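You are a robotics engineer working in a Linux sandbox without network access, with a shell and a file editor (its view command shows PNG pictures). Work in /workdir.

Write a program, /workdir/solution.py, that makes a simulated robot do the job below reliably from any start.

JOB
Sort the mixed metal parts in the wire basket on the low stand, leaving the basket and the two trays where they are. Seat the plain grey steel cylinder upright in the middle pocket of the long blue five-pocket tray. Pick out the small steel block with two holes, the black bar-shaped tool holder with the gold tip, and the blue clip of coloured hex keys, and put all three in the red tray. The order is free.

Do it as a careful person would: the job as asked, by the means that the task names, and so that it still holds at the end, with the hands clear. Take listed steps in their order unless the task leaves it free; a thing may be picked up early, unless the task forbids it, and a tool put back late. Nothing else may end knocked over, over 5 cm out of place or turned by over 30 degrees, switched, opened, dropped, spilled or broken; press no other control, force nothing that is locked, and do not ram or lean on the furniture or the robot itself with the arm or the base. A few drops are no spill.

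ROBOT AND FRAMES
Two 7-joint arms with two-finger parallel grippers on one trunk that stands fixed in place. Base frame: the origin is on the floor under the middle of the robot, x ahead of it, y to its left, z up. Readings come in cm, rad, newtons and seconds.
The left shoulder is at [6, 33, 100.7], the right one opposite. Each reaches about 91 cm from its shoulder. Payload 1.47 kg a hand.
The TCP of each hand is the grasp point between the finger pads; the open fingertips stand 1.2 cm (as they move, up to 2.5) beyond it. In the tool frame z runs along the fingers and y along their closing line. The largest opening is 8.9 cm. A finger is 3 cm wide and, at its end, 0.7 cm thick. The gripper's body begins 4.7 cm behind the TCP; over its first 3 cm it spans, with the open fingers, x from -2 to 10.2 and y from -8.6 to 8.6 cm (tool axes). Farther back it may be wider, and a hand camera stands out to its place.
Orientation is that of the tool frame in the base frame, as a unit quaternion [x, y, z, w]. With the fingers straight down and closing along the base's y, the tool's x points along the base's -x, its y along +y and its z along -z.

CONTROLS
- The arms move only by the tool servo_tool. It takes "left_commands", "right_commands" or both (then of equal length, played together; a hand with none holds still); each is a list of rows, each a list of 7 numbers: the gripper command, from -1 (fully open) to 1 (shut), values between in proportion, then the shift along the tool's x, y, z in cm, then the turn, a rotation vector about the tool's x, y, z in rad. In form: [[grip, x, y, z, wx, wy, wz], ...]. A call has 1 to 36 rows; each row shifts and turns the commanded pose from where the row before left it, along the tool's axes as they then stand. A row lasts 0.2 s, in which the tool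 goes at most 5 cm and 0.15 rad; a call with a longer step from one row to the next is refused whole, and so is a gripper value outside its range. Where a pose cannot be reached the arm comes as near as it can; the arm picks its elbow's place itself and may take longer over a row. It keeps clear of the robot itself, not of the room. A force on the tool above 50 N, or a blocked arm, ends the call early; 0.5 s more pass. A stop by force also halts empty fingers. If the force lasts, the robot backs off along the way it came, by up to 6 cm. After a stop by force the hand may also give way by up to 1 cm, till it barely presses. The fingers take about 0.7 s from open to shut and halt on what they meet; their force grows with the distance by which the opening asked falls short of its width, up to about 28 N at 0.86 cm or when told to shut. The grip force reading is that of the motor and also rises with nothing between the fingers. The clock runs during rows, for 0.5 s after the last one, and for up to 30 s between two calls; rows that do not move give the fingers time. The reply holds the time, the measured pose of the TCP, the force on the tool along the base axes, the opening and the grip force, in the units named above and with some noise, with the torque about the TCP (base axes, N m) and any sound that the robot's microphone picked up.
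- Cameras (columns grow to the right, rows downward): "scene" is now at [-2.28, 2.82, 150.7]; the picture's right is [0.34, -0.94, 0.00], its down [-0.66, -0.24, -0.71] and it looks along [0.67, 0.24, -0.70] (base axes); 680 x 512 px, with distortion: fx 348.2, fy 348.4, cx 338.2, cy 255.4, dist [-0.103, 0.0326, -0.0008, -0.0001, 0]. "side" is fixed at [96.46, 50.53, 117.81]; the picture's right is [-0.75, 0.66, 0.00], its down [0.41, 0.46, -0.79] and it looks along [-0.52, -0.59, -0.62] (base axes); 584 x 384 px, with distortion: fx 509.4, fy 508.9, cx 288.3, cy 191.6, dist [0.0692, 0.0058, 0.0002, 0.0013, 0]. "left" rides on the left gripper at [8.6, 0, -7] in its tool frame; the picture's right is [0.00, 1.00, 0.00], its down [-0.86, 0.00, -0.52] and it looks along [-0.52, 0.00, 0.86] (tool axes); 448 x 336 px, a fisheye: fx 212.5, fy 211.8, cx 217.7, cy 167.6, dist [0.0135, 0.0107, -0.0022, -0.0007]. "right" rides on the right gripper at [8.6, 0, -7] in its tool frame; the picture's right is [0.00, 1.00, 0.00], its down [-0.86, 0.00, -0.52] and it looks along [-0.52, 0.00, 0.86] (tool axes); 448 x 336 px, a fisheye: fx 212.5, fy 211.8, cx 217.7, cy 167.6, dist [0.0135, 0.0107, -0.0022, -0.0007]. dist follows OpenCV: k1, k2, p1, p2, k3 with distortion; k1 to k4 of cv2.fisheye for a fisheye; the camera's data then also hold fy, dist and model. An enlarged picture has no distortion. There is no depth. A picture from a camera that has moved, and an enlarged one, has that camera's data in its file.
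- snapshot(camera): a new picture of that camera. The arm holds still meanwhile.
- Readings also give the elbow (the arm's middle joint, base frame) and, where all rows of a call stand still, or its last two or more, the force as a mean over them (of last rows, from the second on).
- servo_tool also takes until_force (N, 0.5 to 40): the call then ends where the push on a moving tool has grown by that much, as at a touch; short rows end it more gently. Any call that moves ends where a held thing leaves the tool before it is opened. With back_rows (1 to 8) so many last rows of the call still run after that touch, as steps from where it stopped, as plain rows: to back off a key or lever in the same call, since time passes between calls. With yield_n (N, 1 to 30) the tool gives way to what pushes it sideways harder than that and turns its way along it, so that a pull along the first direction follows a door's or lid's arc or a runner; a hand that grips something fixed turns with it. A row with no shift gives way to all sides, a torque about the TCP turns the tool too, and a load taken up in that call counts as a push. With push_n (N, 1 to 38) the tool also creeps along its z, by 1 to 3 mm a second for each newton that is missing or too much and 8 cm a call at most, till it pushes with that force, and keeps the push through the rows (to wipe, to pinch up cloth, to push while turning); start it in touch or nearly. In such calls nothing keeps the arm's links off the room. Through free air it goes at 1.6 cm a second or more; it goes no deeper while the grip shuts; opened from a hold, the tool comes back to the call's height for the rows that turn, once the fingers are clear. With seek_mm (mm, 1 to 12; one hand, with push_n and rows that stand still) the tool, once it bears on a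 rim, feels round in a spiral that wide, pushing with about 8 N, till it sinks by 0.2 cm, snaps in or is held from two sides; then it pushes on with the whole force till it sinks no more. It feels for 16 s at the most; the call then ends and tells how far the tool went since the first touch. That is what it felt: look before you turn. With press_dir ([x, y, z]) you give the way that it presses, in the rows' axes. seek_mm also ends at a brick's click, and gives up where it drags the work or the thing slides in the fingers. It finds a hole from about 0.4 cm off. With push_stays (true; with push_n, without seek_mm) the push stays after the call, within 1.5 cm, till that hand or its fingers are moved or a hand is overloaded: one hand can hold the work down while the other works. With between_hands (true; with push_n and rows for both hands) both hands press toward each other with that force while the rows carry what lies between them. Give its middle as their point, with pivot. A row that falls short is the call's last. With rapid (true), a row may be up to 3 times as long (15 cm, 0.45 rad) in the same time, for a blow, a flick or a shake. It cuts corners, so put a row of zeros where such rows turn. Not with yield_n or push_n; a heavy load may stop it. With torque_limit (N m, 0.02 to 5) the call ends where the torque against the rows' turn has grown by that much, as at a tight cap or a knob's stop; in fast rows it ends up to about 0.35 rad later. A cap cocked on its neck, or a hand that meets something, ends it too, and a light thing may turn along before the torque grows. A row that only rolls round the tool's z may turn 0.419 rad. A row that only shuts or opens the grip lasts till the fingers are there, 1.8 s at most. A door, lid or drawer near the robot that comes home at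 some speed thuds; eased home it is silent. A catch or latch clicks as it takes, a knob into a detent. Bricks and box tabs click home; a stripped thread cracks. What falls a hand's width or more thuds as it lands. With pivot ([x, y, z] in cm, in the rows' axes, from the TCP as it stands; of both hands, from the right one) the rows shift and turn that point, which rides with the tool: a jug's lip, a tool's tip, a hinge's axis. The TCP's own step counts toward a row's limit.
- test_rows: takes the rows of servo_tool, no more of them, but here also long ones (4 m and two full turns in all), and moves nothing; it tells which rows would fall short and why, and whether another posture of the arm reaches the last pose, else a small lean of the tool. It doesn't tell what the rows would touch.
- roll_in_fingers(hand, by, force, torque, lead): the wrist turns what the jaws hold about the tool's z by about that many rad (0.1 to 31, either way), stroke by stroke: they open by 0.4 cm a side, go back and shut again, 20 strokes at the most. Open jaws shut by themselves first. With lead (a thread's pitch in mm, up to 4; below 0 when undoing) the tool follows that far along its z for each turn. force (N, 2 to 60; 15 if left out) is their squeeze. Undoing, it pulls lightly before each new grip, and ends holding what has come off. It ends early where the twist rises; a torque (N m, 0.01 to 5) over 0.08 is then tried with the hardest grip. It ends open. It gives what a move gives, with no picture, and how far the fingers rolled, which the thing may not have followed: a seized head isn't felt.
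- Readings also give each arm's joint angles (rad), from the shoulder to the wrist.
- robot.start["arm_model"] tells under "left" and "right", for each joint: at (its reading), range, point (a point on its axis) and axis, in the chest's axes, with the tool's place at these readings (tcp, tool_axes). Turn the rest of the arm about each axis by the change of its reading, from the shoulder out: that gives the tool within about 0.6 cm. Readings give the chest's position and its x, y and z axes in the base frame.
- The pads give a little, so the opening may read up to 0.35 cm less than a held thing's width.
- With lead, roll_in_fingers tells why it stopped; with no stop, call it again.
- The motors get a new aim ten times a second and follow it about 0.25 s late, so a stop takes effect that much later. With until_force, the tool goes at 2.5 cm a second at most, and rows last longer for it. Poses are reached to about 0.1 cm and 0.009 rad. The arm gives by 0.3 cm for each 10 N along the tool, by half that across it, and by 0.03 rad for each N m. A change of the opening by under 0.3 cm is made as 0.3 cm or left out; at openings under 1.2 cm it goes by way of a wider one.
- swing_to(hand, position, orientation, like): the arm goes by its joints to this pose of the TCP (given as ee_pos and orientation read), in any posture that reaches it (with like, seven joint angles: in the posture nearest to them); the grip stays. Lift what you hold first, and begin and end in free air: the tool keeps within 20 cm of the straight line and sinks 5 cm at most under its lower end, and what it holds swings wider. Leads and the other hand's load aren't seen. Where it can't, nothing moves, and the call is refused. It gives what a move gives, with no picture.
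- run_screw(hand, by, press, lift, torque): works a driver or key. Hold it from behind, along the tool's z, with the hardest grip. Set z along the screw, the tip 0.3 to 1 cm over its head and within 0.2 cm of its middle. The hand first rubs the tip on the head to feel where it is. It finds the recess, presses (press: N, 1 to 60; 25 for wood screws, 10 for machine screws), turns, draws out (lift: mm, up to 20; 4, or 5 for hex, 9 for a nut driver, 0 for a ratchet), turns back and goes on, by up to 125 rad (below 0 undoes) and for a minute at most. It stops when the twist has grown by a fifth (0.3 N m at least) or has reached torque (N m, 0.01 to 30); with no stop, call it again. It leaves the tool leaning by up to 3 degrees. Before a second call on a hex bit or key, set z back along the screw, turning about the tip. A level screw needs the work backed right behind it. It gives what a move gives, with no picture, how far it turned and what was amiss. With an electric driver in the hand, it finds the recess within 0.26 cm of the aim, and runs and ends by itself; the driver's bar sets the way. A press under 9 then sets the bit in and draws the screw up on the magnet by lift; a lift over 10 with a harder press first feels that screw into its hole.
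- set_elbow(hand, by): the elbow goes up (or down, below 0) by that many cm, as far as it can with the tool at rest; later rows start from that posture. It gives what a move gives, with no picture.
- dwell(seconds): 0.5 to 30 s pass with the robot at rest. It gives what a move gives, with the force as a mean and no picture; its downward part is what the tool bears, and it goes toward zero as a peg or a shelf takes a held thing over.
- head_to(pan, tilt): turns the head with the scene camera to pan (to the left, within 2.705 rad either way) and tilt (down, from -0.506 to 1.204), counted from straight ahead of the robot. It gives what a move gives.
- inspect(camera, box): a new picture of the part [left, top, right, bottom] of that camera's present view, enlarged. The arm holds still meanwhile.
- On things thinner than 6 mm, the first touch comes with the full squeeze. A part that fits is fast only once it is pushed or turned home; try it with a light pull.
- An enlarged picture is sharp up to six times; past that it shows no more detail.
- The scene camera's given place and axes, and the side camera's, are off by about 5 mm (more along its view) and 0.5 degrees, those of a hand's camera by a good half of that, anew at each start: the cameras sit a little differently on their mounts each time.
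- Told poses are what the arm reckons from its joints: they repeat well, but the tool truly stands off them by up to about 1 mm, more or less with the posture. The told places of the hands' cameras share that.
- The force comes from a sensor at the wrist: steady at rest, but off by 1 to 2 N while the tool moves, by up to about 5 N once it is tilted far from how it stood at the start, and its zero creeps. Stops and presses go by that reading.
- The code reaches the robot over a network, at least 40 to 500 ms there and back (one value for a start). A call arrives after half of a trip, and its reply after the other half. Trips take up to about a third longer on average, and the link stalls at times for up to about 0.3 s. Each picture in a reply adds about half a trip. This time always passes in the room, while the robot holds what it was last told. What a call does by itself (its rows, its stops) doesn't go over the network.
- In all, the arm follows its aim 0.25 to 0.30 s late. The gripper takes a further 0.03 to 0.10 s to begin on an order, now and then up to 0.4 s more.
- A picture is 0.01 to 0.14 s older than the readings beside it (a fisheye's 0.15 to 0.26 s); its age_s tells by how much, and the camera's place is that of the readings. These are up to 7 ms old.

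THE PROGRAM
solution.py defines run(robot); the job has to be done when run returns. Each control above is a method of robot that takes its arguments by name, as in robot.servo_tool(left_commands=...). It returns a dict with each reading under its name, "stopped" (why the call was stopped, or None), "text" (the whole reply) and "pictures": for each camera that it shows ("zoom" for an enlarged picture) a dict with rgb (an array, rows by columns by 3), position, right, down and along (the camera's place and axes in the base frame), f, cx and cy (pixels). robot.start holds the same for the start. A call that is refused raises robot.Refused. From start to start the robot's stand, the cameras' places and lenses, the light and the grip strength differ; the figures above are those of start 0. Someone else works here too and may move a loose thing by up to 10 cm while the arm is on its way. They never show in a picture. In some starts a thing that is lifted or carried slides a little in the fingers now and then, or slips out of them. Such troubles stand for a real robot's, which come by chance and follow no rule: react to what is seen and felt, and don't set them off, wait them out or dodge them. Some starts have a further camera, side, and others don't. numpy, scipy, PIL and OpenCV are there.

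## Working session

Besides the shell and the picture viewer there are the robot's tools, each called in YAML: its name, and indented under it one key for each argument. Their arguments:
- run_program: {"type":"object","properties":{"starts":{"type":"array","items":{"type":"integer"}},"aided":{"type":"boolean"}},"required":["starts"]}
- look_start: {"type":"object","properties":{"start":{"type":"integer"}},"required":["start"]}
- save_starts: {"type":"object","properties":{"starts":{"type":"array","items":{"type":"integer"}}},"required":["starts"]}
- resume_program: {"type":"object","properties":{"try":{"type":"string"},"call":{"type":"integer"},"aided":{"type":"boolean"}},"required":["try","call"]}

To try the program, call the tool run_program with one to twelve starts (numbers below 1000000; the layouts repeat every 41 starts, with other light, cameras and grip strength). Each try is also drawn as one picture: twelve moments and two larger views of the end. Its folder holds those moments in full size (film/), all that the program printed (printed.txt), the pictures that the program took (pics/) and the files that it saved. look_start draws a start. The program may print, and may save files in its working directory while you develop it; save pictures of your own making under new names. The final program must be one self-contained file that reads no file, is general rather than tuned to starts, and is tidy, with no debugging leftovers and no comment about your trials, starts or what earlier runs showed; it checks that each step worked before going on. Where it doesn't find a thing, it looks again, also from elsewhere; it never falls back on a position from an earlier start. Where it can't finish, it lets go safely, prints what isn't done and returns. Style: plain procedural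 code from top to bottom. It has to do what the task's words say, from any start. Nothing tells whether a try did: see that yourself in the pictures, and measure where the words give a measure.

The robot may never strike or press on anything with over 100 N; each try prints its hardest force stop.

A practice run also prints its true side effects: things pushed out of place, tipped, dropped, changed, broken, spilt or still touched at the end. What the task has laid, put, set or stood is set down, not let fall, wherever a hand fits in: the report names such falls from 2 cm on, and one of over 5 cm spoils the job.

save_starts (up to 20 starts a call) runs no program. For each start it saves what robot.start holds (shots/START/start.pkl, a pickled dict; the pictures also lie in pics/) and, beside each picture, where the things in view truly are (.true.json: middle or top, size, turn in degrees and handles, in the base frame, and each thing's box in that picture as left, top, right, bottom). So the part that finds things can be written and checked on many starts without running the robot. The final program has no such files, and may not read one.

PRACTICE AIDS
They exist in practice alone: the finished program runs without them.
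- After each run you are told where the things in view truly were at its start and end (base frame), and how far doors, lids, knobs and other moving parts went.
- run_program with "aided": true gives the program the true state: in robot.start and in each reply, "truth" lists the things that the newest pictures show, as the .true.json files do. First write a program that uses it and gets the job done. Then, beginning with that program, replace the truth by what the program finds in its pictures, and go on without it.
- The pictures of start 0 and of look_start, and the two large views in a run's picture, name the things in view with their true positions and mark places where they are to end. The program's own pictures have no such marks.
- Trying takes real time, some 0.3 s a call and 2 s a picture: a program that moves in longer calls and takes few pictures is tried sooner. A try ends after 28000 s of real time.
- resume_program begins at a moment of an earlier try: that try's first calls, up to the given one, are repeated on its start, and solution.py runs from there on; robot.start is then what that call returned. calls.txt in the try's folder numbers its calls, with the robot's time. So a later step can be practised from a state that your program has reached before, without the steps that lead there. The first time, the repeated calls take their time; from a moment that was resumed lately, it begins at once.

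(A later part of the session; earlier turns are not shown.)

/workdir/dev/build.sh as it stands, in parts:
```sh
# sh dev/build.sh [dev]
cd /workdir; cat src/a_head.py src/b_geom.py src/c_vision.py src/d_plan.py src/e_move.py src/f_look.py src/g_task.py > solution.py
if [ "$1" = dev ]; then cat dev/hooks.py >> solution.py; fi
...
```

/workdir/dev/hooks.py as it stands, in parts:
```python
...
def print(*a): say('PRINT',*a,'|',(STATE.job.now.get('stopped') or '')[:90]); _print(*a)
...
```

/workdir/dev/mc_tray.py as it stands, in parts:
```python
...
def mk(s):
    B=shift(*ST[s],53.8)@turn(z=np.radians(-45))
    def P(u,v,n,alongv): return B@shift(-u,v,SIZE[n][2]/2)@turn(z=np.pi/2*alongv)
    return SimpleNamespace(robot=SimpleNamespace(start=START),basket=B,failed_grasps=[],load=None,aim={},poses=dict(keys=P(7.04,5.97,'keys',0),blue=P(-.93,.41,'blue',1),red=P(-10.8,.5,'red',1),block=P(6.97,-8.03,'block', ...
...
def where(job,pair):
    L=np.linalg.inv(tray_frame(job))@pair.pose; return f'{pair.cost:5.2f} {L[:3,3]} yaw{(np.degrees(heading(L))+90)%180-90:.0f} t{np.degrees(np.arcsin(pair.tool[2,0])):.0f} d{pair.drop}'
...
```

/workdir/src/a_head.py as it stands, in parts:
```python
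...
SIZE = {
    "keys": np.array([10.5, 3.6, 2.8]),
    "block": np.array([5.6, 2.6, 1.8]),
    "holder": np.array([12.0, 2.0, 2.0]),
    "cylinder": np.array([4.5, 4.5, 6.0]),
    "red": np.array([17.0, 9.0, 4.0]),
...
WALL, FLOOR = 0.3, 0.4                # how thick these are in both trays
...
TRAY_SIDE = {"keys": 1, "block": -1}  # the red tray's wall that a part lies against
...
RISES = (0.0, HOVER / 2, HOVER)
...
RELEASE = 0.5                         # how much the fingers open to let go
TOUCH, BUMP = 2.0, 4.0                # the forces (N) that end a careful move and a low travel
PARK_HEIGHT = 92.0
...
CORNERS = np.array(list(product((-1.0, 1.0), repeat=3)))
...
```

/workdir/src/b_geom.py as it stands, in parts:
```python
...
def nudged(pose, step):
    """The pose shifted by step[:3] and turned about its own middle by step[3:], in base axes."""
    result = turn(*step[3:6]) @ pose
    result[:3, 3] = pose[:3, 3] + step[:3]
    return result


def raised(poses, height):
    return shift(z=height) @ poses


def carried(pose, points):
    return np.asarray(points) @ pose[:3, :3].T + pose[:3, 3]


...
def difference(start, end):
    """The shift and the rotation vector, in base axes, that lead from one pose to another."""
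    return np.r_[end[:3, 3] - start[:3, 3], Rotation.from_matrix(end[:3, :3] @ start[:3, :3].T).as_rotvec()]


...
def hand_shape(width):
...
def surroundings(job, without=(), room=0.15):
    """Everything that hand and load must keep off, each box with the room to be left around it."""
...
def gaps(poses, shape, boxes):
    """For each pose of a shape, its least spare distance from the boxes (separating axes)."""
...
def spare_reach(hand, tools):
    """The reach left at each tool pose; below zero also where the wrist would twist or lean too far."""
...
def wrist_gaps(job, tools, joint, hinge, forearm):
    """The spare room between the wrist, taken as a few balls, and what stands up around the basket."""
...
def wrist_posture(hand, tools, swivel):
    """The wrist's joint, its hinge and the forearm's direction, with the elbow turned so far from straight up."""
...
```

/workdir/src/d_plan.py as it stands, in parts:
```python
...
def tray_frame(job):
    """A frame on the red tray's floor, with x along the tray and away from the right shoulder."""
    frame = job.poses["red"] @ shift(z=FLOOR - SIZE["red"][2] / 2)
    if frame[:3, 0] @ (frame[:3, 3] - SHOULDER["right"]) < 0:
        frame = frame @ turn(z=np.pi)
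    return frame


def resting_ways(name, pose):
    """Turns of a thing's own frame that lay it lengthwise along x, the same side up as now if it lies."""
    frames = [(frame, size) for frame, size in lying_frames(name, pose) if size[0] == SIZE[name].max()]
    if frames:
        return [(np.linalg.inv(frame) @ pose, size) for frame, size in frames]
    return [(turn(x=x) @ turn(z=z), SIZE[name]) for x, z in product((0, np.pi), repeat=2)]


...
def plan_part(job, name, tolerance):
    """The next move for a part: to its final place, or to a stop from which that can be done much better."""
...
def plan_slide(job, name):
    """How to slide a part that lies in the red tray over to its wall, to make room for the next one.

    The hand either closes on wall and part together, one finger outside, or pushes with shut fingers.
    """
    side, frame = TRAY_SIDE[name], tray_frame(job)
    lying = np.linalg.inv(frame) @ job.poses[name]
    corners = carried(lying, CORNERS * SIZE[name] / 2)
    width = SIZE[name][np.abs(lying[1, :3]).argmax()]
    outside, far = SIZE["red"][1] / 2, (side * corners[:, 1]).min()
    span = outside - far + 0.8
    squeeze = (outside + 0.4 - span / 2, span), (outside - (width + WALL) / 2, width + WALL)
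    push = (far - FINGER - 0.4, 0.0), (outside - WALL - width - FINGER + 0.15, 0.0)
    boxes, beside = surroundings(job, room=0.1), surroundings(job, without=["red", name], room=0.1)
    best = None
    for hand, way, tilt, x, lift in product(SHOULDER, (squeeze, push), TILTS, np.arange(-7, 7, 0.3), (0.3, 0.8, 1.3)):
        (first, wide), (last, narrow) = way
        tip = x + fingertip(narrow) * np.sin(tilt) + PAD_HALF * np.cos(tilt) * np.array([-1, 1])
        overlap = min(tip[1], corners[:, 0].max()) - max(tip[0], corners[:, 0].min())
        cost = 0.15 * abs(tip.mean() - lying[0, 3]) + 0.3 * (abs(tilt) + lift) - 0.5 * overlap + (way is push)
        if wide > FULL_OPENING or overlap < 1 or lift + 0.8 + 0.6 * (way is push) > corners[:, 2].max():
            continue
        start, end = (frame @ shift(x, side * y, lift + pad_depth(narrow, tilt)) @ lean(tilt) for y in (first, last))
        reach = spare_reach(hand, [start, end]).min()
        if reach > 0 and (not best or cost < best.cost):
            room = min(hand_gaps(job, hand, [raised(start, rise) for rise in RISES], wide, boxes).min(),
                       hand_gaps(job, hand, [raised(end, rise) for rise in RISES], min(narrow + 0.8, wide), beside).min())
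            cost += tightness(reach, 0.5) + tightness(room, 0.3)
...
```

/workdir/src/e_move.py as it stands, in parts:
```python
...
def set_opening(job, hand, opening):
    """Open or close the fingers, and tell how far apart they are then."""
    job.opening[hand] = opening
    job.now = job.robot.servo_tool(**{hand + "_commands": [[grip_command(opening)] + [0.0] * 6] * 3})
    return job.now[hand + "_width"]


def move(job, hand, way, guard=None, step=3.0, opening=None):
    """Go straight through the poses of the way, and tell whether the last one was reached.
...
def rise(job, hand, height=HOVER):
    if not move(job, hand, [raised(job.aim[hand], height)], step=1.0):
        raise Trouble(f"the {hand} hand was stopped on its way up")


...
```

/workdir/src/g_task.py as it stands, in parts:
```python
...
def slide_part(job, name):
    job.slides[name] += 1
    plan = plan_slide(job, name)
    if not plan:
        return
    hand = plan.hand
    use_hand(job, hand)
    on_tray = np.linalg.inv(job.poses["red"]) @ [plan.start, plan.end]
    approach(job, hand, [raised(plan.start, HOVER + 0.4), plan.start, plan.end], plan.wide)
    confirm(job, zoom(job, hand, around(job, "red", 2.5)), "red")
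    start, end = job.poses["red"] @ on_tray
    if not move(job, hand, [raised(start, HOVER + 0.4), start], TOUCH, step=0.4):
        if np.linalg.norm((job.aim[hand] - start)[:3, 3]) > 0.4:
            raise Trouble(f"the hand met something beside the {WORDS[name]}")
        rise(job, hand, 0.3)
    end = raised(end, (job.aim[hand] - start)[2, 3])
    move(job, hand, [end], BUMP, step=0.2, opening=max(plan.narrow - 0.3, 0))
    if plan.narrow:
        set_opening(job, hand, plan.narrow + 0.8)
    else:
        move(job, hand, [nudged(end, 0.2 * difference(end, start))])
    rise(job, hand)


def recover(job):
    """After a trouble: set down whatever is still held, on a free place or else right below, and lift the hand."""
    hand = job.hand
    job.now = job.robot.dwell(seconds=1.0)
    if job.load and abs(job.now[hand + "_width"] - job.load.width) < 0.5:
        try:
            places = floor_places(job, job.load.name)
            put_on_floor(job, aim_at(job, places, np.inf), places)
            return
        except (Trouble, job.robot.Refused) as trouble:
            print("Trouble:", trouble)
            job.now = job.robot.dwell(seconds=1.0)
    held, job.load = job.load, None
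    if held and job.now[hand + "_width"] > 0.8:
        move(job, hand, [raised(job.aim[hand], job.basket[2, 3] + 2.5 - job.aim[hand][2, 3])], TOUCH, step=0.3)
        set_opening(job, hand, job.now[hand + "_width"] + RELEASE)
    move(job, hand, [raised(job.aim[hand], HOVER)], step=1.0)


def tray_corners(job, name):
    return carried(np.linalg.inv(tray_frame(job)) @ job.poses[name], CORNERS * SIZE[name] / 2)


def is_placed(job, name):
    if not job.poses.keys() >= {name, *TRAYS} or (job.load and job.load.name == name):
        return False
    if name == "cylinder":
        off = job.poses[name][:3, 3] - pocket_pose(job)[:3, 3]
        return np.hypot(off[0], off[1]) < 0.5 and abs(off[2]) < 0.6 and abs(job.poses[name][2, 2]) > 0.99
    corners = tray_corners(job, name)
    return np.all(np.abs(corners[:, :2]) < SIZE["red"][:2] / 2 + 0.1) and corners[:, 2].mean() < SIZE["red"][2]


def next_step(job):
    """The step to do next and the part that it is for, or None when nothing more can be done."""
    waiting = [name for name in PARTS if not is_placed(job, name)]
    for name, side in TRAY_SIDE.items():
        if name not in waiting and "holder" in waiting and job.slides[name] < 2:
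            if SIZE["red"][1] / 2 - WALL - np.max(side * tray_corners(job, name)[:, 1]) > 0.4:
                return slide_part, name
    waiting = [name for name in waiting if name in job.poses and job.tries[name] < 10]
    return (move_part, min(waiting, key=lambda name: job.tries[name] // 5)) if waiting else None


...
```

```bash
cd /workdir && ls runs && cat runs/017_start17/notes.txt | cut -c1-260 | head -90
```

```text
003_start2
004_start2
005_start2
006_start0
007_start0
008_start0
009_start2
010_start2
011_start2
012_start2
012_start3
012_start4
012_start5
013_start3
014_start3
015_start10
015_start11
015_start13
015_start14
015_start6
015_start7
015_start8
015_start9
016_start13
016_start3
016_start6
016_start9
017_start15
017_start16
017_start17
017_start18
  22.1 head basket [74.02 -2.73 54.21] -44.7
  34.3 mount left [-0.15  0.22 -0.08]
  44.2 mount right [-0.08  0.07 -0.12]
  51.6 wide basket [74.04 -3.91 53.75] -45.1
  63.2 survey #12 views 4 | blu 0.75 e0.04 | red 0.69 e0.04 | cyl 0.58 e0.14 | key 0.63 e0.11 | hol 0.77 e0.16 | blo 0.51 e0.06
  63.2      blu(u-0.9 v0.4 z0.8 az45 t0) red(u-10.8 v0.4 z2.0 az45 t0) cyl(u17.1 v8.0 z3.0 az-43 t0) key(u6.9 v6.0 z1.4 az135 t0) hol(u16.1 v-1.0 z1.0 az45 t0) blo(u7.0 v-8.0 z0.9 az45 t0)
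  63.2 floor 53.82
  82.5 survey #16 views 4 | blu 0.75 e0.14 | red 0.74 e0.04 | cyl 0.61 e0.07 | key 0.64 e0.11 | hol 0.79 e0.12 | blo 0.51 e0.08
  82.5      blu(u-0.9 v0.3 z0.8 az45 t-0) red(u-10.8 v0.4 z2.0 az45 t0) cyl(u17.0 v8.0 z3.0 az-50 t-0) key(u6.9 v6.0 z1.4 az135 t0) hol(u16.0 v-1.0 z1.0 az46 t0) blo(u6.9 v-8.0 z0.9 az45 t-0)
  82.5 PLAN keys left relay cost 0.45 pick (u7.2 v6.0 z3.6 az-45 t15) place (u8.6 v5.8 z3.6 az15 t15) drop 0.0 3s
 115.4     remeasure #17 keys True 0.79 e0.06
 123.6     load #18 keys shift 0.26 swing 1 e0.08
 130.6     load #19 keys shift 0.26 swing 1 e0.04
 130.6     aim cost 0.10 of inf (u8.6 v5.5 z3.4 az15 t14) drop 0.0
 139.6     lower 0.24
 162.0 survey #23 views 4 | blu 0.81 e0.09 | red 0.74 e0.05 | cyl 0.60 e0.06 | key 0.69 e0.07 | hol 0.79 e0.11 | blo 0.49 e0.06
 162.0      blu(u-0.9 v0.3 z0.8 az45 t0) red(u-10.8 v0.4 z2.0 az45 t0) cyl(u17.0 v8.0 z3.0 az-50 t-0) key(u8.6 v6.1 z1.4 az-165 t-0) hol(u16.0 v-1.0 z1.0 az45 t0) blo(u7.0 v-8.0 z0.9 az45 t0)
 162.0 PLAN keys right final cost -0.13 pick (u10.9 v2.1 z3.7 az15 t35) place (u-10.6 v-1.7 z4.1 az45 t35) drop 0.0 2s
 185.3     remeasure #24 keys True 0.80 e0.07
 193.2     load #25 keys shift 0.08 swing 0 e0.10
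 207.3     remeasure #26 red True 0.64 e0.06
 207.3     load #26 keys shift 0.11 swing 0 e0.10
 207.3     aim cost -1.04 of 1.50 (u-10.6 v-1.6 z4.1 az45 t35) drop 0.0
 214.8     lower 0.32
 229.8 survey #30 views 4 | blu 0.76 e0.25 | red 0.75 e0.04 | cyl 0.59 e0.05 | key 0.77 e0.07 | hol 0.78 e0.09 | blo 0.49 e0.05
 229.8      blu(u-0.9 v0.2 z0.8 az45 t0) red(u-10.8 v0.4 z2.0 az45 t0) cyl(u17.0 v8.0 z3.0 az-50 t0) key[2.5 0.2 1.4]0 hol(u16.0 v-1.0 z1.0 az45 t-0) blo(u6.9 v-8.0 z0.9 az45 t-0)
 229.8 SLIDE keys ('right', '(u-9.4 v-0.9 z3.6 az45 t35)', '6.9>3.9')
 251.2     remeasure #31 red True 0.75 e0.05
 251.2     remeasure #31 keys True 0.88 e0.01
 272.9 survey #35 views 4 | blu 0.75 e0.25 | red 0.76 e0.04 | cyl 0.59 e0.04 | key 0.78 e0.07 | hol 0.79 e0.08 | blo 0.50 e0.06
 272.9      blu(u-0.9 v0.2 z0.8 az45 t0) red(u-11.5 v0.5 z2.0 az45 t0) cyl(u17.0 v8.0 z3.0 az-50 t-0) key[2.7 1.5 1.4]0 hol(u16.0 v-1.0 z1.0 az45 t0) blo(u6.9 v-8.0 z0.9 az45 t0)
 272.9 PLAN block right relay cost 0.54 pick (u6.9 v-8.2 z3.3 az45 t0) place (u7.0 v-4.7 z3.3 az45 t-0) drop 0.0 2s
 295.2     remeasure #36 block True 0.79 e0.07
 302.9     load #37 block shift 0.04 swing 0 e0.11
 308.4     load #38 block shift 0.05 swing 0 e0.04
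 308.4     aim cost 0.11 of inf (u7.0 v-4.7 z3.3 az45 t-0) drop 0.0
 317.7     lower -0.01
 333.1 survey #42 views 4 | blu 0.76 e0.26 | red 0.76 e0.05 | cyl 0.60 e0.07 | key 0.78 e0.09 | hol 0.79 e0.11 | blo 0.51 e0.11
 333.1      blu(u-0.9 v0.2 z0.8 az45 t0) red(u-11.5 v0.6 z2.0 az45 t0) cyl(u17.0 v8.0 z3.0 az-49 t-0) key[2.7 1.5 1.4]0 hol(u16.0 v-1.0 z1.0 az45 t0) blo(u7.1 v-4.4 z0.9 az44 t-0)
 333.1 PLAN block right final cost 9.17 pick (u7.1 v-5.0 z3.2 az44 t23) place (u-12.6 v-5.0 z6.4 az45 t23) drop 0.0 1s
 357.0     remeasure #43 block True 0.78 e0.03
 364.8     load #44 block shift 0.04 swing 0 e0.09
 364.8    STOP stopped in row 3 (right hand): the held thing left the tool; the commanded pose is now the measured one
 367.4 PRINT Trouble: the steel block has slipped from the fingers | stopped in row 3 (right hand): the held thing left the tool; the commanded pose is now the
 382.7 survey #48 views 4 | blu 0.81 e0.06 | red 0.76 e0.08 | cyl 0.58 e0.14 | key 0.77 e0.15 | hol 0.77 e0.16 | blo 0.52 e0.11
 382.7      blu(u-0.9 v0.4 z0.8 az45 t0) red(u-11.5 v0.6 z2.0 az45 t0) cyl(u17.0 v8.0 z3.0 az-50 t-0) key[2.7 1.5 1.4]0 hol(u16.0 v-0.9 z1.0 az46 t0) blo(u6.8 v-4.2 z0.9 az46 t-0)
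 382.7 PLAN block right final cost 9.17 pick (u6.8 v-4.8 z3.2 az46 t23) place (u-12.6 v-5.0 z6.4 az45 t23) drop 0.0 1s
 403.5     remeasure #49 block True 0.76 e0.04
 411.3     load #50 block shift 0.05 swing 0 e0.01
 423.1     remeasure #51 red True 0.81 e0.04
 423.1     remeasure #51 keys True 0.67 e0.07
 423.1     load #51 block shift 0.03 swing 0 e0.06
 423.1     aim cost 8.40 of 10.90 (u-12.7 v-4.9 z6.4 az46 t23) drop 0.0
 430.9     lower 0.00
 446.2 survey #55 views 4 | blu 0.81 e0.07 | red 0.76 e0.07 | cyl 0.57 e0.14 | key 0.77 e0.19 | hol 0.78 e0.16 | blo 0.65 e0.01
 446.2      blu(u-0.9 v0.5 z0.8 az45 t-0) red(u-11.5 v0.6 z2.0 az46 t0) cyl(u17.0 v8.0 z3.0 az-50 t0) key[2.7 1.5 1.4]0 hol(u16.1 v-0.9 z1.0 az46 t0) blo[-4.9 -1.1  0.9]0
 446.2 SLIDE block ('right', '(u-9.5 v-5.2 z3.6 az46 t23)', '0.0>0.0')
 466.2     remeasure #56 red True 0.86 e0.05
 466.2     remeasure #56 keys True 0.79 e0.16
 466.2     remeasure #56 block True 0.65 e0.09
 490.2 survey #60 views 4 | blu 0.79 e0.15 | red 0.75 e0.08 | cyl 0.60 e0.23 | key 0.77 e0.15 | hol 0.78 e0.25 | blo 0.59 e0.10
 490.2      blu(u-0.9 v0.3 z0.8 az45 t0) red(u-11.6 v0.6 z2.0 az46 t0) cyl(u17.0 v8.0 z3.0 az-50 t-0) key[2.7 1.5 1.4]-0 hol(u16.0 v-1.0 z1.0 az45 t0) blo[-4.8 -2.9  0.9]0
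 490.2 PLAN holder right final cost 4.86 pick (u16.0 v-3.6 z3.3 az45 t35) place (u-12.3 v-3.4 z5.9 az38 t25) drop 0.0 4s
 513.5     remeasure #61 holder True 0.82 e0.11
 521.0     load #62 holder shift 0.08 swing 0 e0.04
 536.6     remeasure #63 red True 0.79 e0.04
 536.6     remeasure #63 keys True 0.63 e0.11
 536.6     remeasure #63 block False 0.26 e0.05
 536.6     load #63 holder shift 0.11 swing 0 e0.04
 536.6     aim cost 3.52 of 6.03 (u-12.3 v-3.4 z5.9 az38 t25) drop 0.0
 545.7     lower -0.00
 561.0 survey #67 views 4 | blu 0.83 e0.18 | red 0.74 e0.11 | cyl 0.61 e0.22 | key 0.71 e0.19 | hol 0.57 **[0.02 0.53 0.59] a-5 t22/25 | blo 0.54 e0.16
 561.0      blu(u-0.9 v0.5 z0.8 az45 t0) red(u-11.6 v0.6 z2.0 az46 t0) cyl(u17.1 v8.0 z3.0 az-51 t-0) key[2.7 1.7 1.4]-0 hol[-1.2 -0.6  3. ]-22 blo[-4.8 -2.9  0.9]0
 561.0 PLAN cylinder right final cost 0.66 pick (u17.1 v8.0 z5.2 az45 t31) place (u-0.9 v0.5 z5.6 az46 t31) drop 0.0 2s
 584.2     remeasure #68 cylinder True 0.73 e0.04
 592.9     load #69 cylinder shift 0.03 swing 0 e0.06
 604.8     remeasure #70 blue True 0.65 e0.04
 604.8     load #70 cylinder shift 0.02 swing 0 e0.09
 604.8     aim cost 0.00 of 3.00 (u-1.1 v0.3 z5.6 az46 t31) drop 0.0
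 610.8     lower -0.05
 626.6 survey #74 views 4 | blu 0.78 e0.08 | red 0.77 e0.08 | cyl 0.64 e0.07 | key 0.72 e0.09 | hol 0.55 **[-0.02  0.36  0.78] a-6 t25/26 | blo 0.55 e0.10
 626.6      blu(u-1.0 v0.4 z0.8 az45 t0) red(u-11.6 v0.5 z2.0 az46 t0) cyl(u-1.0 v0.4 z3.4 az-47 t0) key[2.8 1.7 1.4]0 hol[-1.2 -0.6  3.1]-22 blo[-4.9 -2.9  0.9]0
 640.6 PRINT All four parts are in their places. | 
```

```bash
cd /workdir && cat runs/017_start18/notes.txt | cut -c1-260 | head -90; head -c 1500 runs/017_start17/calls.txt
```

```text
  20.1 head basket [73.87  2.96 54.73] -44.9
  31.1 mount left [0.02 0.07 0.24]
  39.8 mount right [ 0.13 -0.01  0.15]
  47.0 wide basket [73.99  3.39 53.84] -45.1
  57.7 survey #12 views 4 | blu 0.85 e0.29 | red 0.78 e0.15 | cyl 0.70 **[0.04 0.42 0.04] a0 t0/0 | key 0.67 e0.25 | hol 0.80 **[ 0.01  0.43 -0.01] a0 t0/0 | blo 0.68 **[0.04 0.37 0.04] a0 t0/0
  57.7      blu(u-1.0 v0.4 z0.8 az44 t0) red(u-10.9 v0.4 z2.0 az45 t0) cyl(u17.0 v8.1 z3.0 az-44 t0) key(u6.9 v6.0 z1.4 az135 t0) hol(u16.0 v-0.9 z1.0 az45 t0) blo(u6.9 v-8.0 z0.9 az45 t0)
  57.7 floor 53.80
  75.8 survey #16 views 4 | blu 0.81 e0.27 | red 0.75 e0.14 | cyl 0.70 **[0.03 0.43 0.  ] a0 t0/0 | key 0.67 e0.24 | hol 0.79 **[-0.02  0.44 -0.05] a0 t0/0 | blo 0.68 **[0.02 0.37 0.  ] a-0 t0/0
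  75.8      blu(u-1.0 v0.4 z0.8 az45 t0) red(u-10.9 v0.4 z2.0 az45 t0) cyl(u17.0 v8.1 z3.0 az-44 t0) key(u6.9 v6.0 z1.4 az135 t0) hol(u16.0 v-0.9 z1.0 az45 t-0) blo(u7.0 v-8.0 z0.9 az45 t0)
  75.8 PLAN keys left relay cost 0.39 pick (u7.1 v6.0 z3.5 az-45 t8) place (u7.0 v4.2 z3.5 az45 t8) drop 0.0 3s
 107.4     remeasure #17 keys True 0.75 **[0.07 0.36 0.  ] a-0 t0/0
 114.9     load #18 keys shift 0.06 swing 0 e0.31
 122.2     load #19 keys shift 0.18 swing 0 e0.24
 122.2     aim cost 0.05 of inf (u6.9 v4.1 z3.5 az45 t8) drop 0.0
 130.9     lower 0.15
 152.5 survey #23 views 4 | blu 0.87 e0.27 | red 0.76 e0.14 | cyl 0.68 **[0.03 0.43 0.  ] a0 t0/0 | key 0.75 **[0.04 0.35 0.  ] a0 t0/0 | hol 0.79 **[-0.02  0.43 -0.05] a0 t0/0 | blo 0.66 e0.33
 152.5      blu(u-1.0 v0.4 z0.8 az44 t0) red(u-10.9 v0.4 z2.0 az45 t0) cyl(u17.0 v8.1 z3.0 az-45 t0) key(u7.2 v4.5 z1.4 az-135 t0) hol(u16.0 v-1.0 z1.0 az45 t0) blo(u6.9 v-8.0 z0.9 az45 t-0)
 152.5 PLAN keys right final cost 1.37 pick (u7.1 v-0.9 z3.7 az45 t35) place (u-10.4 v-2.7 z4.1 az45 t35) drop 0.0 2s
 174.7     remeasure #24 keys True 0.81 e0.21
 181.9     load #25 keys shift 0.14 swing 0 e0.08
 193.7     remeasure #26 red True 0.73 e0.16
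 193.7     load #26 keys shift 0.14 swing 0 e0.17
 193.7     aim cost 0.30 of 2.59 (u-10.4 v-2.8 z4.1 az45 t35) drop 0.0
 201.7     lower 0.04
 215.4 survey #30 views 4 | blu 0.86 e0.25 | red 0.78 e0.22 | cyl 0.68 **[0.01 0.41 0.  ] a0 t0/0 | key 0.76 e0.23 | hol 0.80 **[-0.03  0.42 -0.05] a0 t0/0 | blo 0.62 e0.32
 215.4      blu(u-1.0 v0.4 z0.8 az44 t0) red(u-10.9 v0.4 z2.0 az45 t-0) cyl(u17.0 v8.1 z3.0 az-45 t-0) key[2.4 0.5 1.4]-0 hol(u16.0 v-1.0 z1.0 az45 t0) blo(u6.9 v-8.0 z0.9 az45 t-0)
 215.4 SLIDE keys ('right', '(u-9.4 v-2.7 z4.1 az45 t35)', '6.7>3.9')
 235.9     remeasure #31 red True 0.86 e0.21
 235.9     remeasure #31 keys True 0.85 e0.20
 256.7 survey #35 views 4 | blu 0.86 e0.20 | red 0.78 e0.22 | cyl 0.69 **[0.1  0.38 0.  ] a0 t0/0 | key 0.70 e0.26 | hol 0.79 **[-0.05  0.38 -0.05] a0 t0/0 | blo 0.66 e0.29
 256.7      blu(u-1.0 v0.4 z0.8 az44 t-0) red(u-10.9 v0.5 z2.0 az45 t0) cyl(u17.0 v8.1 z3.0 az-44 t0) key[2.5 2.4 1.4]-0 hol(u16.1 v-0.9 z1.0 az45 t0) blo(u7.0 v-8.0 z0.9 az45 t-0)
 256.7 PLAN block left relay cost 0.54 pick (u7.0 v-8.2 z3.3 az45 t-0) place (u7.0 v-4.7 z3.3 az45 t0) drop 0.0 2s
 285.0     remeasure #36 block True 0.83 e0.22
 292.5     load #37 block shift 0.14 swing 0 e0.18
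 297.6     load #38 block shift 0.09 swing 0 e0.14
 297.6     aim cost 0.11 of inf (u7.1 v-4.7 z3.3 az45 t-0) drop 0.0
 306.1     lower 0.01
 327.7 survey #42 views 4 | blu 0.85 e0.18 | red 0.77 e0.21 | cyl 0.68 e0.33 | key 0.71 e0.25 | hol 0.79 e0.34 | blo 0.70 e0.30
 327.7      blu(u-1.0 v0.4 z0.8 az45 t0) red(u-10.9 v0.5 z2.0 az45 t0) cyl(u17.0 v8.1 z3.0 az-51 t-0) key[2.5 2.4 1.4]0 hol(u16.0 v-1.0 z1.0 az45 t0) blo(u7.2 v-4.5 z0.9 az45 t-0)
 327.7 PLAN block right final cost 2.44 pick (u7.2 v-5.1 z3.3 az45 t27) place (u-11.9 v-5.1 z4.3 az45 t27) drop 0.6 1s
 349.6     remeasure #43 block True 0.79 e0.16
 356.8     load #44 block shift 0.18 swing 0 e0.13
 368.4     remeasure #45 red True 0.84 e0.18
 368.4     remeasure #45 keys True 0.72 e0.17
 368.4     load #45 block shift 0.08 swing 0 e0.14
 368.4 PRINT Trouble: the steel block has shifted too far in the fingers | 
 371.7     aim cost 0.85 of inf (u5.3 v-5.0 z3.3 az45 t27) drop 0.0
 382.9     load #46 block shift 0.12 swing 0 e0.18
 382.9     aim cost 0.85 of inf (u5.4 v-5.1 z3.3 az45 t27) drop 0.0
 391.1     lower -0.02
 405.7 survey #50 views 4 | blu 0.85 e0.21 | red 0.78 e0.23 | cyl 0.69 **[-0.01  0.36  0.  ] a0 t0/0 | key 0.71 e0.27 | hol 0.79 **[-0.03  0.38 -0.05] a0 t0/0 | blo 0.63 e0.25
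 405.7      blu(u-1.0 v0.4 z0.8 az45 t0) red(u-10.9 v0.5 z2.0 az45 t0) cyl(u17.0 v8.1 z3.0 az-50 t0) key[2.5 2.4 1.4]-0 hol(u16.1 v-0.9 z1.0 az45 t-0) blo(u5.6 v-4.3 z0.9 az44 t0)
 405.7 PLAN block right final cost 2.28 pick (u5.6 v-4.9 z3.3 az44 t27) place (u-11.9 v-5.1 z4.3 az45 t27) drop 0.6 1s
 425.8     remeasure #51 block True 0.77 e0.07
 432.9     load #52 block shift 0.06 swing 0 e0.15
 443.7     remeasure #53 red True 0.84 e0.18
 443.7     remeasure #53 keys True 0.71 e0.20
 443.7     load #53 block shift 0.03 swing 0 e0.10
 443.7     aim cost 1.15 of 3.89 (u-11.9 v-5.1 z4.3 az45 t27) drop 0.6
 450.8     lower 0.00
 464.8 survey #57 views 4 | blu 0.86 e0.20 | red 0.78 e0.23 | cyl 0.69 e0.35 | key 0.72 e0.22 | hol 0.79 **[-0.07  0.35 -0.05] a-0 t0/0 | blo 0.75 e0.20
 464.8      blu(u-1.0 v0.4 z0.8 az44 t0) red(u-10.9 v0.5 z2.0 az45 t0) cyl(u17.0 v8.1 z3.0 az-50 t-0) key[2.4 2.4 1.4]0 hol(u16.1 v-1.0 z1.0 az45 t0) blo[-4.8 -1.   0.9]-0
 464.8 SLIDE block ('right', '(u-8.8 v-5.3 z3.6 az45 t27)', '0.0>0.0')
 484.1     remeasure #58 red True 0.86 e0.17
 484.1     remeasure #58 keys True 0.81 e0.20
 484.1     remeasure #58 block True 0.78 e0.13
 506.2 survey #62 views 4 | blu 0.86 e0.20 | red 0.78 e0.20 | cyl 0.68 **[-0.01  0.37  0.  ] a0 t0/0 | key 0.70 e0.25 | hol 0.79 **[-0.04  0.37 -0.05] a0 t0/0 | blo 0.63 e0.20
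 506.2      blu(u-1.0 v0.4 z0.8 az44 t0) red(u-10.9 v0.5 z2.0 az45 t0) cyl(u17.0 v8.1 z3.0 az-50 t0) key[2.5 2.4 1.4]0 hol(u16.1 v-0.9 z1.0 az45 t0) blo[-4.8 -2.9  0.9]-0
 506.2 PLAN holder left relay cost 0.49 pick (u16.1 v-0.7 z3.4 az-135 t-0) place (u11.5 v1.7 z3.4 az-135 t0) drop 0.0 5s
 539.1     remeasure #63 holder True 0.79 **[ 0.24  0.29 -0.05] a0 t0/0
 546.1     load #64 holder shift 0.04 swing 0 **[ 0.26  0.32 -0.05] a0 t0/0
 552.6     load #65 holder shift 0.11 swing 0 **[ 0.26  0.31 -0.05] a-0 t0/0
 552.6     aim cost 0.16 of inf (u11.5 v1.8 z3.4 az-135 t-0) drop 0.0
 560.9     lower -0.02
 583.8 survey #69 views 4 | blu 0.87 e0.20 | red 0.79 e0.21 | cyl 0.71 **[-0.    0.42  0.  ] a0 t0/0 | key 0.69 e0.26 | hol 0.79 **[ 0.04  0.39 -0.05] a0 t0/0 | blo 0.62 e0.23
 583.8      blu(u-1.0 v0.4 z0.8 az44 t0) red(u-10.9 v0.5 z2.0 az45 t0) cyl(u17.0 v8.1 z3.0 az-42 t0) key[2.5 2.4 1.4]-0 hol(u11.7 v1.5 z1.0 az45 t0) blo[-4.8 -2.9  0.9]0
 583.8 PLAN holder right final cost 3.09 pick (u11.7 v-2.7 z3.3 az45 t35) place (u-11.2 v-5.0 z5.4 az41 t25) drop 0.0 4s
 606.8     remeasure #70 holder True 0.84 e0.15
 613.9     load #71 holder shift 0.36 swing 0 e0.13
 627.6     remeasure #72 red True 0.85 e0.15
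 627.6     remeasure #72 keys True 0.68 e0.17
 627.6     remeasure #72 block True 0.53 e0.15
 627.6     load #72 holder shift 0.36 swing 0 e0.09
 627.6     aim cost 1.27 of 3.83 (u-11.2 v-5.2 z5.4 az41 t25) drop 0.0
 636.2     lower -0.26
 650.3 survey #76 views 4 | blu 0.85 e0.22 | red 0.78 e0.18 | cyl 0.71 e0.35 | key 0.69 e0.19 | hol 0.52 e0.29 | blo 0.66 e0.19
 650.3      blu(u-1.0 v0.5 z0.8 az44 t0) red(u-10.8 v0.5 z2.0 az45 t0) cyl(u17.0 v8.1 z3.0 az-42 t0) key[2.5 2.4 1.4]0 hol[-2.2 -0.4  1. ]0 blo[-4.8 -2.9  0.9]0
 650.3 PLAN cylinder left final cost 0.59 pick (u17.0 v8.1 z5.1 az-45 t19) place (u-1.0 v0.5 z5.5 az-38 t19) drop 0.0 2s
 677.0     remeasure #77 cylinder True 0.66 e0.31
 684.7     load #78 cylinder shift 0.08 swing 0 **[0.1  0.38 0.  ] a0 t0/0
1 2.8 s servo_tool
2 5.8 s servo_tool
3 8.8 s servo_tool
4 13.3 s swing_to
5 15.9 s servo_tool
6 20.5 s swing_to
7 22.1 s head_to
8 22.6 s inspect
9 27.2 s servo_tool
10 27.6 s inspect
11 29.4 s servo_tool
12 29.9 s inspect
13 31.6 s servo_tool
14 32.1 s inspect
15 34.3 s servo_tool
16 36.9 s servo_tool
17 37.3 s inspect
18 39.1 s servo_tool
19 39.6 s inspect
20 41.5 s servo_tool
21 42.0 s inspect
22 44.2 s servo_tool
23 48.4 s servo_tool
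24 48.8 s snapshot
25 51.6 s servo_tool
26 52.0 s snapshot
27 55.9 s servo_tool
28 57.5 s servo_tool
29 57.9 s inspect
30 58.6 s inspect
31 61.7 s servo_tool
32 63.2 s servo_tool
33 63.6 s inspect
34 64.2 s inspect
35 75.4 s servo_tool
36 77.0 s servo_tool
37 77.4 s inspect
38 78.0 s inspect
39 81.0 s servo_tool
40 82.5 s servo_tool
41 83.0 s inspect
42 83.8 s inspect
43 102.3 s servo_tool
44 107.8 s servo_tool
45 109.8 s servo_tool
46 112.6 s servo_tool
47 115.4 s servo_tool
48 115.9 s inspect
49 119.8 s servo_tool
50 121.8 s servo_tool
51 123.6 s servo_tool
52 124.0 s inspect
53 126.8 s servo_tool
54 130.6 s servo_tool
55 131.0 s inspect
56 133.7 s servo_tool
57 135.4 s servo_tool
58 137.6 s servo_tool
59 139.6 s servo_tool
60 141.4 s servo_tool
61 143.6 s servo_tool
62 149.9 s servo_tool
63 154.7 s servo_tool
64 156.3 s servo_tool
65 156.7 s inspect
66 157.4 s inspect
67 160.4 s servo_tool
68 162.0 s servo_tool
69 162.4 s inspect
70 163.0 s inspect
71 177.8 s servo_tool
72 179.7 s servo_tool
73 182.6 s servo_tool
74 185.3 s servo_tool
75 
```

```bash
cd /workdir && awk '$2>245 && $2<275' runs/017_start17/calls.txt; echo; awk '$2>232 && $2<258' runs/017_start18/calls.txt; ls runs/017_start17 runs/017_start17/film
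```

```text
96 246.0 s servo_tool
97 248.7 s servo_tool
98 251.2 s servo_tool
99 251.7 s inspect
100 256.3 s servo_tool
101 257.7 s servo_tool
102 259.4 s servo_tool
103 261.7 s servo_tool
104 265.3 s servo_tool
105 267.2 s servo_tool
106 267.6 s inspect
107 268.3 s inspect
108 271.3 s servo_tool
109 272.9 s servo_tool
110 273.3 s inspect
111 274.0 s inspect

97 233.6 s servo_tool
98 235.9 s servo_tool
99 236.2 s inspect
100 240.7 s servo_tool
101 242.8 s servo_tool
102 244.4 s servo_tool
103 246.5 s servo_tool
104 249.8 s servo_tool
105 251.6 s servo_tool
106 251.9 s inspect
107 252.4 s inspect
108 255.2 s servo_tool
109 256.7 s servo_tool
110 256.9 s inspect
111 257.4 s inspect
runs/017_start17:
calls.txt
film
film.png
log.pkl
notes.txt
pics
printed.txt
solution.py

runs/017_start17/film:
00_0s.png
01_27s.png
02_56s.png
03_81s.png
04_122s.png
05_160s.png
06_219s.png
07_271s.png
08_347s.png
09_423s.png
10_537s.png
11_641s.png
```

```bash
cd /workdir && for d in runs/016_* runs/017_*; do echo $d; grep -A4 -E "SLIDE" $d/notes.txt | grep -E "SLIDE|blu\(" | sed -E 's/blu\([^)]*\) //; s/cyl\([^)]*\)//; s/hol\([^)]*\)//' | cut -c1-150; done
```

```text
runs/016_start13
runs/016_start3
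runs/016_start6
runs/016_start9
runs/017_start15
 193.2 SLIDE keys ('right', '(u-9.4 v1.6 z3.6 az45 t31)', '6.9>3.9')
 231.3      red(u-10.8 v0.5 z2.0 az44 t-0)  key[3.  2.4 1.4]0  blo(u7.0 v-8.0 z0.9 az45 t0)
 286.4 SLIDE block ('right', '(u-12.8 v-5.3 z3.6 az44 t23)', '5.6>2.9')
runs/017_start16
 330.9 SLIDE keys ('right', '(u-9.4 v1.9 z3.5 az45 t23)', '6.9>3.9')
 374.9      red(u-10.7 v0.3 z2.0 az44 t0)  key[2.9 2.4 1.4]0  blo(u7.0 v-8.2 z0.9 az45 t0)
 488.3 SLIDE block ('right', '(u-12.9 v-5.5 z3.6 az44 t23)', '5.5>2.9')
runs/017_start17
 229.8 SLIDE keys ('right', '(u-9.4 v-0.9 z3.6 az45 t35)', '6.9>3.9')
 272.9      red(u-11.5 v0.5 z2.0 az45 t0)  key[2.7 1.5 1.4]0  blo(u6.9 v-8.0 z0.9 az45 t0)
 446.2 SLIDE block ('right', '(u-9.5 v-5.2 z3.6 az46 t23)', '0.0>0.0')
runs/017_start18
 215.4 SLIDE keys ('right', '(u-9.4 v-2.7 z4.1 az45 t35)', '6.7>3.9')
 256.7      red(u-10.9 v0.5 z2.0 az45 t0)  key[2.5 2.4 1.4]-0  blo(u7.0 v-8.0 z0.9 az45 t-0)
 464.8 SLIDE block ('right', '(u-8.8 v-5.3 z3.6 az45 t27)', '0.0>0.0')grep: runs/016_start13/notes.txt: No such file or directory
grep: runs/016_start3/notes.txt: No such file or directory
grep: runs/016_start6/notes.txt: No such file or directory
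grep: runs/016_start9/notes.txt: No such file or directory
```

```bash
cd /workdir && cat > solution.py <<'EOF'
import numpy as np
def run(robot):
    r=robot.start
    print({k:r[k] for k in ('right_ee_pos','right_force','right_width')})
    def g(w): return float(1-2*w/8.9)
    w=r['right_width']
    for k in range(8):
        w-= (6.9-3.6)/8
        r=robot.servo_tool(right_commands=[[g(w),0,-1.05/8,0,0,0,0],[g(w),0,0,0,0,0,0],[g(w),0,0,0,0,0,0]])
        print(k,{k:r[k] for k in ('right_ee_pos','right_force','right_width','right_gripper_force')})
    robot.inspect(camera='right',box=[120,100,320,300])
EOF
```

```text
(no output)
```

resume_program:
  try: "017_start17"
  call: 100
  aided: true

```text
start 17: the program ran to its end; ended at 270 s after 9 calls; force stops 0; side effects: reject tray is still touched; hex key set is still touched; picture: runs/018_start17/film.png
truly, at the start (base frame, cm): steel blank middle [67.7, 13.7, 56.8], turned 135.0 degrees; blue tray third pocket top [75.0, -4.3, 54.2], turned -135.0 degrees; spare chuck jaw middle [63.4, -4.7, 54.7], turned 135.0 degrees; reject tray middle [82.0, -11.3, 55.8], turned -135.0 degrees; turning tool holder middle [62.1, 6.7, 55.0], turned 135.0 degrees; hex key set middle [73.3, 5.2, 55.2], turned 135.0 degrees; bright parts basket middle [74.0, -4.0, 64.1], turned 135.0 degrees; stand mat middle [71.8, 2.9, 52.7], its own corners [[109.8, -1.8, 53.1], [69.7, 37.7, 48.4], [36.8, 4.4, 47.6], [76.1, -34.9, 53.1]], 96% lying open; pocket tray middle [75.0, -4.3, 54.6], turned -135.0 degrees
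truly, at the end (base frame, cm): steel blank middle [67.6, 13.7, 56.8], turned 135.0 degrees; blue tray third pocket top [75.0, -4.3, 54.2], turned -135.0 degrees; spare chuck jaw middle [63.4, -4.7, 54.7], turned 135.0 degrees; reject tray middle [82.1, -11.4, 55.8], turned -135.0 degrees; turning tool holder middle [62.1, 6.7, 55.0], turned 135.0 degrees; hex key set middle [82.3, -7.8, 55.6], turned -135.0 degrees; pocket tray middle [75.0, -4.3, 54.6], turned -135.0 degrees; bright parts basket middle [74.0, -4.0, 64.1], turned 135.0 degrees; stand mat middle [71.8, 2.9, 52.7], its own corners [[109.8, -1.8, 53.1], [69.7, 37.7, 48.4], [36.8, 4.4, 47.6], [76.1, -34.9, 53.1]], 96% lying open
{'right_ee_pos': [80.06, -11.19, 57.32], 'right_force': [-0.3, 0.7, -0.4], 'right_width': 6.88}
0 {'right_ee_pos': [80.01, -11.16, 57.42], 'right_force': [-0.5, 0.5, -0.6], 'right_width': 6.47, 'right_gripper_force': 0.0}
1 {'right_ee_pos': [79.93, -11.07, 57.41], 'right_force': [0.0, 0.2, 0.0], 'right_width': 6.08, 'right_gripper_force': 0.7}
2 {'right_ee_pos': [79.83, -10.94, 57.43], 'right_force': [-0.4, 0.9, -0.3], 'right_width': 5.68, 'right_gripper_force': 0.1}
3 {'right_ee_pos': [79.72, -10.87, 57.42], 'right_force': [-0.2, 0.0, 0.0], 'right_width': 5.2, 'right_gripper_force': 0.3}
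4 {'right_ee_pos': [79.61, -10.76, 57.39], 'right_force': [-0.2, 0.3, -0.5], 'right_width': 4.8, 'right_gripper_force': 0.1}
5 {'right_ee_pos': [79.56, -10.71, 57.43], 'right_force': [0.6, -0.5, -0.4], 'right_width': 4.39, 'right_gripper_force': 0.8}
6 {'right_ee_pos': [79.44, -10.58, 57.42], 'right_force': [0.0, 0.5, -0.2], 'right_width': 4.0, 'right_gripper_force': 0.4}
7 {'right_ee_pos': [79.38, -10.55, 57.44], 'right_force': [-0.6, 0.1, 2.1], 'right_width': 3.87, 'right_gripper_force': 8.3}
```

```bash
cd /workdir && python3 - <<'EOF'
import re
p='src/g_task.py'; s=open(p).read()
old=s[s.index("    end = raised(end, (job.aim[hand] - start)[2, 3])"):s.index("def recover(job):")]
new='''    end = raised(end, (job.aim[hand] - start)[2, 3])
    move(job, hand, [end], SHOVE, step=0.1, opening=max(plan.narrow - 0.3, 0))
    if plan.narrow:
        set_opening(job, hand, job.now[hand + "_width"] + 0.8)
    else:
        move(job, hand, [nudged(job.aim[hand], 0.2 * difference(end, start))])
    rise(job, hand)


'''
s=s.replace(old,new)
old=s[s.index("        if name not in waiting and \"holder\" in waiting and job.slides[name] < 2:"):s.index("    waiting = [name for name in waiting if name in job.poses")]
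new='''        if name not in waiting and "holder" in waiting and job.slides[name] < 3 and wall_gap(job, name) > 0.45:
            return slide_part, name
'''
s=s.replace(old,new)
s=s.replace("    for name, side in TRAY_SIDE.items():\n        if name not in waiting","    for name in TRAY_SIDE:\n        if name not in waiting")
s=s.replace('''def tray_corners(job, name):
    return carried(np.linalg.inv(tray_frame(job)) @ job.poses[name], CORNERS * SIZE[name] / 2)


''','')
open(p,'w').write(s)
p='src/d_plan.py'; s=open(p).read()
s=s.replace('''def resting_ways(name, pose):''','''def tray_corners(job, name):
    return carried(np.linalg.inv(tray_frame(job)) @ job.poses[name], CORNERS * SIZE[name] / 2)


def tray_width(job, name):
    """The length of that side of a part which lies most nearly across the red tray."""
    return SIZE[name][np.abs(tray_frame(job)[:3, 1] @ job.poses[name][:3, :3]).argmax()]


def wall_gap(job, name):
    """How much room a part in the red tray would free by lying flush against its wall."""
    return SIZE["red"][1] / 2 - WALL - tray_width(job, name) - np.min(TRAY_SIDE[name] * tray_corners(job, name)[:, 1])


def resting_ways(name, pose):''')
s=s.replace('''    lying = np.linalg.inv(frame) @ job.poses[name]
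    corners = carried(lying, CORNERS * SIZE[name] / 2)
    width = SIZE[name][np.abs(lying[1, :3]).argmax()]
''','''    corners, width = tray_corners(job, name), tray_width(job, name)
''')
s=s.replace("abs(tip.mean() - lying[0, 3])","abs(tip.mean() - corners[:, 0].mean())")
open(p,'w').write(s)
p='src/a_head.py'; s=open(p).read()
s=s.replace('''TOUCH, BUMP = 2.0, 4.0                # the forces (N) that end a careful move and a low travel''','''TOUCH, BUMP, SHOVE = 2.0, 4.0, 12.0   # the forces (N) that end a careful move, a low travel and a push''')
open(p,'w').write(s)
EOF
grep -n "TRAY_SIDE" src/*.py; export OMP_NUM_THREADS=1; python3 dev/mc_tray.py C keys 14
```

```text
src/a_head.py:33:TRAY_SIDE = {"keys": 1, "block": -1}  # the red tray's wall that a part lies against
src/d_plan.py:98:    return SIZE["red"][1] / 2 - WALL - tray_width(job, name) - np.min(TRAY_SIDE[name] * tray_corners(job, name)[:, 1])
src/d_plan.py:117:    side = TRAY_SIDE.get(name, 0)
src/d_plan.py:247:    side, frame = TRAY_SIDE[name], tray_frame(job)
src/g_task.py:56:        across = tray_frame(job)[:3, 1] * TRAY_SIDE["keys"]
src/g_task.py:170:    for name in TRAY_SIDE:
C keys relay  0.97 [2.55 0.5  1.4 ] yaw0 t35 d0.0 -> -0.79 [2.55 0.5  1.4 ] yaw0 t35 d0.0 3s
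C keys relay  1.24 [2.55 0.5  1.4 ] yaw0 t35 d0.0 -> -0.79 [2.55 0.5  1.4 ] yaw0 t35 d0.0 3s
C keys relay  1.45 [2.35 0.5  1.4 ] yaw0 t35 d0.0 -> -0.53 [2.55 0.5  1.4 ] yaw0 t35 d0.0 3s
C keys relay  1.00 [2.55 0.5  1.4 ] yaw0 t35 d0.0 -> -0.93 [2.55 0.5  1.4 ] yaw0 t35 d0.0 3s
C keys relay  1.78 [2.35 0.5  1.4 ] yaw0 t35 d0.0 -> -0.62 [2.55 0.5  1.4 ] yaw0 t35 d0.0 3s
C keys relay  1.01 [2.55 0.5  1.4 ] yaw0 t35 d0.0 -> -0.70 [2.55 0.5  1.4 ] yaw0 t35 d0.0 3s
C keys relay  2.15 [2.55 0.5  2.  ] yaw0 t35 d0.6 -> NONE 3s
C keys relay  2.26 [2.55 0.5  2.  ] yaw0 t35 d0.6 -> -0.52 [2.55 0.5  1.4 ] yaw0 t35 d0.0 3s
C keys relay  1.40 [2.55 0.5  1.4 ] yaw0 t35 d0.0 -> -0.75 [2.55 0.5  1.4 ] yaw0 t35 d0.0 3s
C keys relay  1.32 [2.55 0.25 1.4 ] yaw0 t35 d0.0 -> -0.83 [2.55 0.5  1.4 ] yaw0 t35 d0.0 4s
C keys relay  1.43 [2.55 0.5  1.4 ] yaw0 t35 d0.0 -> -0.79 [2.55 0.5  1.4 ] yaw0 t35 d0.0 4s
C keys relay  1.82 [2.35 0.5  1.4 ] yaw0 t35 d0.0 -> -0.61 [2.55 0.5  1.4 ] yaw0 t35 d0.0 4s
C keys relay  0.89 [2.55 0.5  1.4 ] yaw0 t35 d0.0 -> -1.10 [2.55 0.5  1.4 ] yaw0 t35 d0.0 4s
C keys relay  0.96 [2.55 0.5  1.4 ] yaw0 t35 d0.0 -> -0.76 [2.55 0.5  1.4 ] yaw0 t35 d0.0 4s
```

```bash
cd /workdir && cat > tmp/c_keys.py <<'EOF'
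exec(open('/workdir/dev/mc_tray.py').read().split("if __name__")[0])
job=mk('C'); name='keys'
pair,stops=plan_part(job,name,.7); job.poses[name]=pair.pose
pair,stops=plan_part(job,name,2.8); print(where(job,pair),pair.grasp.cost,pair.grasp.held[:3,3])
F=tray_frame(job); boxes=surroundings(job,without=[name],room=.1)
L0=np.linalg.inv(F)@pair.pose
for x in (2.55,2.35,2.0,1.6):
  for y in (.5,0,-.5):
    L=L0.copy(); L[:2,3]=x,y; tool=F@L@np.linalg.inv(pair.grasp.held)
    T=np.array([raised(tool,r) for r in RISES])
    g=[gaps(T,hand_shape(3.6+RELEASE),[b]).min() for b in boxes]
    w=np.maximum(*[wrist_gaps(job,T,*wrist_posture('right',T,s)) for s in (0,.3)])
    print(x,y,'reach %.2f'%spare_reach('right',tool)[0],'box',np.argsort(g)[:3],np.sort(g)[:3],'wrist',w-.3)
print([ (i,np.round((np.linalg.inv(job.basket)@b[0])[:3,3],1)) for i,b in enumerate(boxes)][:16])
EOF
export OMP_NUM_THREADS=1; python3 tmp/c_keys.py
```

```text
 1.29 [2.55 0.5  1.4 ] yaw0 t35 d0.0 1.8210787559076926 [3.47 0.   5.25]
2.55 0.5 reach 0.22 box [10 11  9] [0.15 0.65 0.75] wrist [0.21 0.42 1.41]
2.55 0 reach 0.01 box [10 11  9] [0.51 0.51 0.75] wrist [-0.15  0.07  1.12]
2.55 -0.5 reach -0.21 box [11 10  9] [0.15 0.65 0.75] wrist [-0.49 -0.25  0.86]
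2.35 0.5 reach 0.38 box [10 11  9] [0.15 0.65 0.75] wrist [0.08 0.29 1.31]
2.35 0 reach 0.17 box [10 11  9] [0.51 0.51 0.75] wrist [-0.29 -0.07  1.01]
2.35 -0.5 reach -0.05 box [11 10  9] [0.15 0.65 0.75] wrist [-0.64 -0.4   0.75]
2.0 0.5 reach 0.67 box [10 11  9] [0.15 0.65 0.75] wrist [-0.13  0.09  1.14]
2.0 0 reach 0.45 box [10 11  9] [0.51 0.51 0.75] wrist [-0.52 -0.29  0.83]
2.0 -0.5 reach 0.23 box [11 10  9] [0.15 0.65 0.75] wrist [-0.89 -0.63  0.56]
1.6 0.5 reach 0.99 box [10  5 11] [0.15 0.52 0.65] wrist [-0.35 -0.12  0.96]
1.6 0 reach 0.77 box [10 11  5] [0.51 0.51 0.52] wrist [-0.77 -0.52  0.65]
1.6 -0.5 reach 0.55 box [11  5 10] [0.15 0.52 0.65] wrist [-1.16 -0.89  0.37]
[(0, array([ 0.,  0., -5.])), (1, array([ 25.9, -23.8,  23.6])), (2, array([ 0. , 17.5,  7.4])), (3, array([27.8,  0. ,  7.4])), (4, array([28.7,  0. , 17.8])), (5, array([  0. , -17.5,   7.4])), (6, array([-27.8,   0. ,   7.4])), (7, array([-28.6,   0. ,  17.8])), (8, array([0.9, 0.4, 0.8])), (9, array([10.8,  0.5,  0.2])), (10, array([6.5, 0.5, 2. ])), (11, array([15.2,  0.5,  2. ])), (12, array([10.8,  8.9,  2. ])), (13, array([10.8, -7.9,  2. ])), (14, array([-7. , -8. ,  0.9])), (15, array([-17.,   8.,   3.]))]
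```

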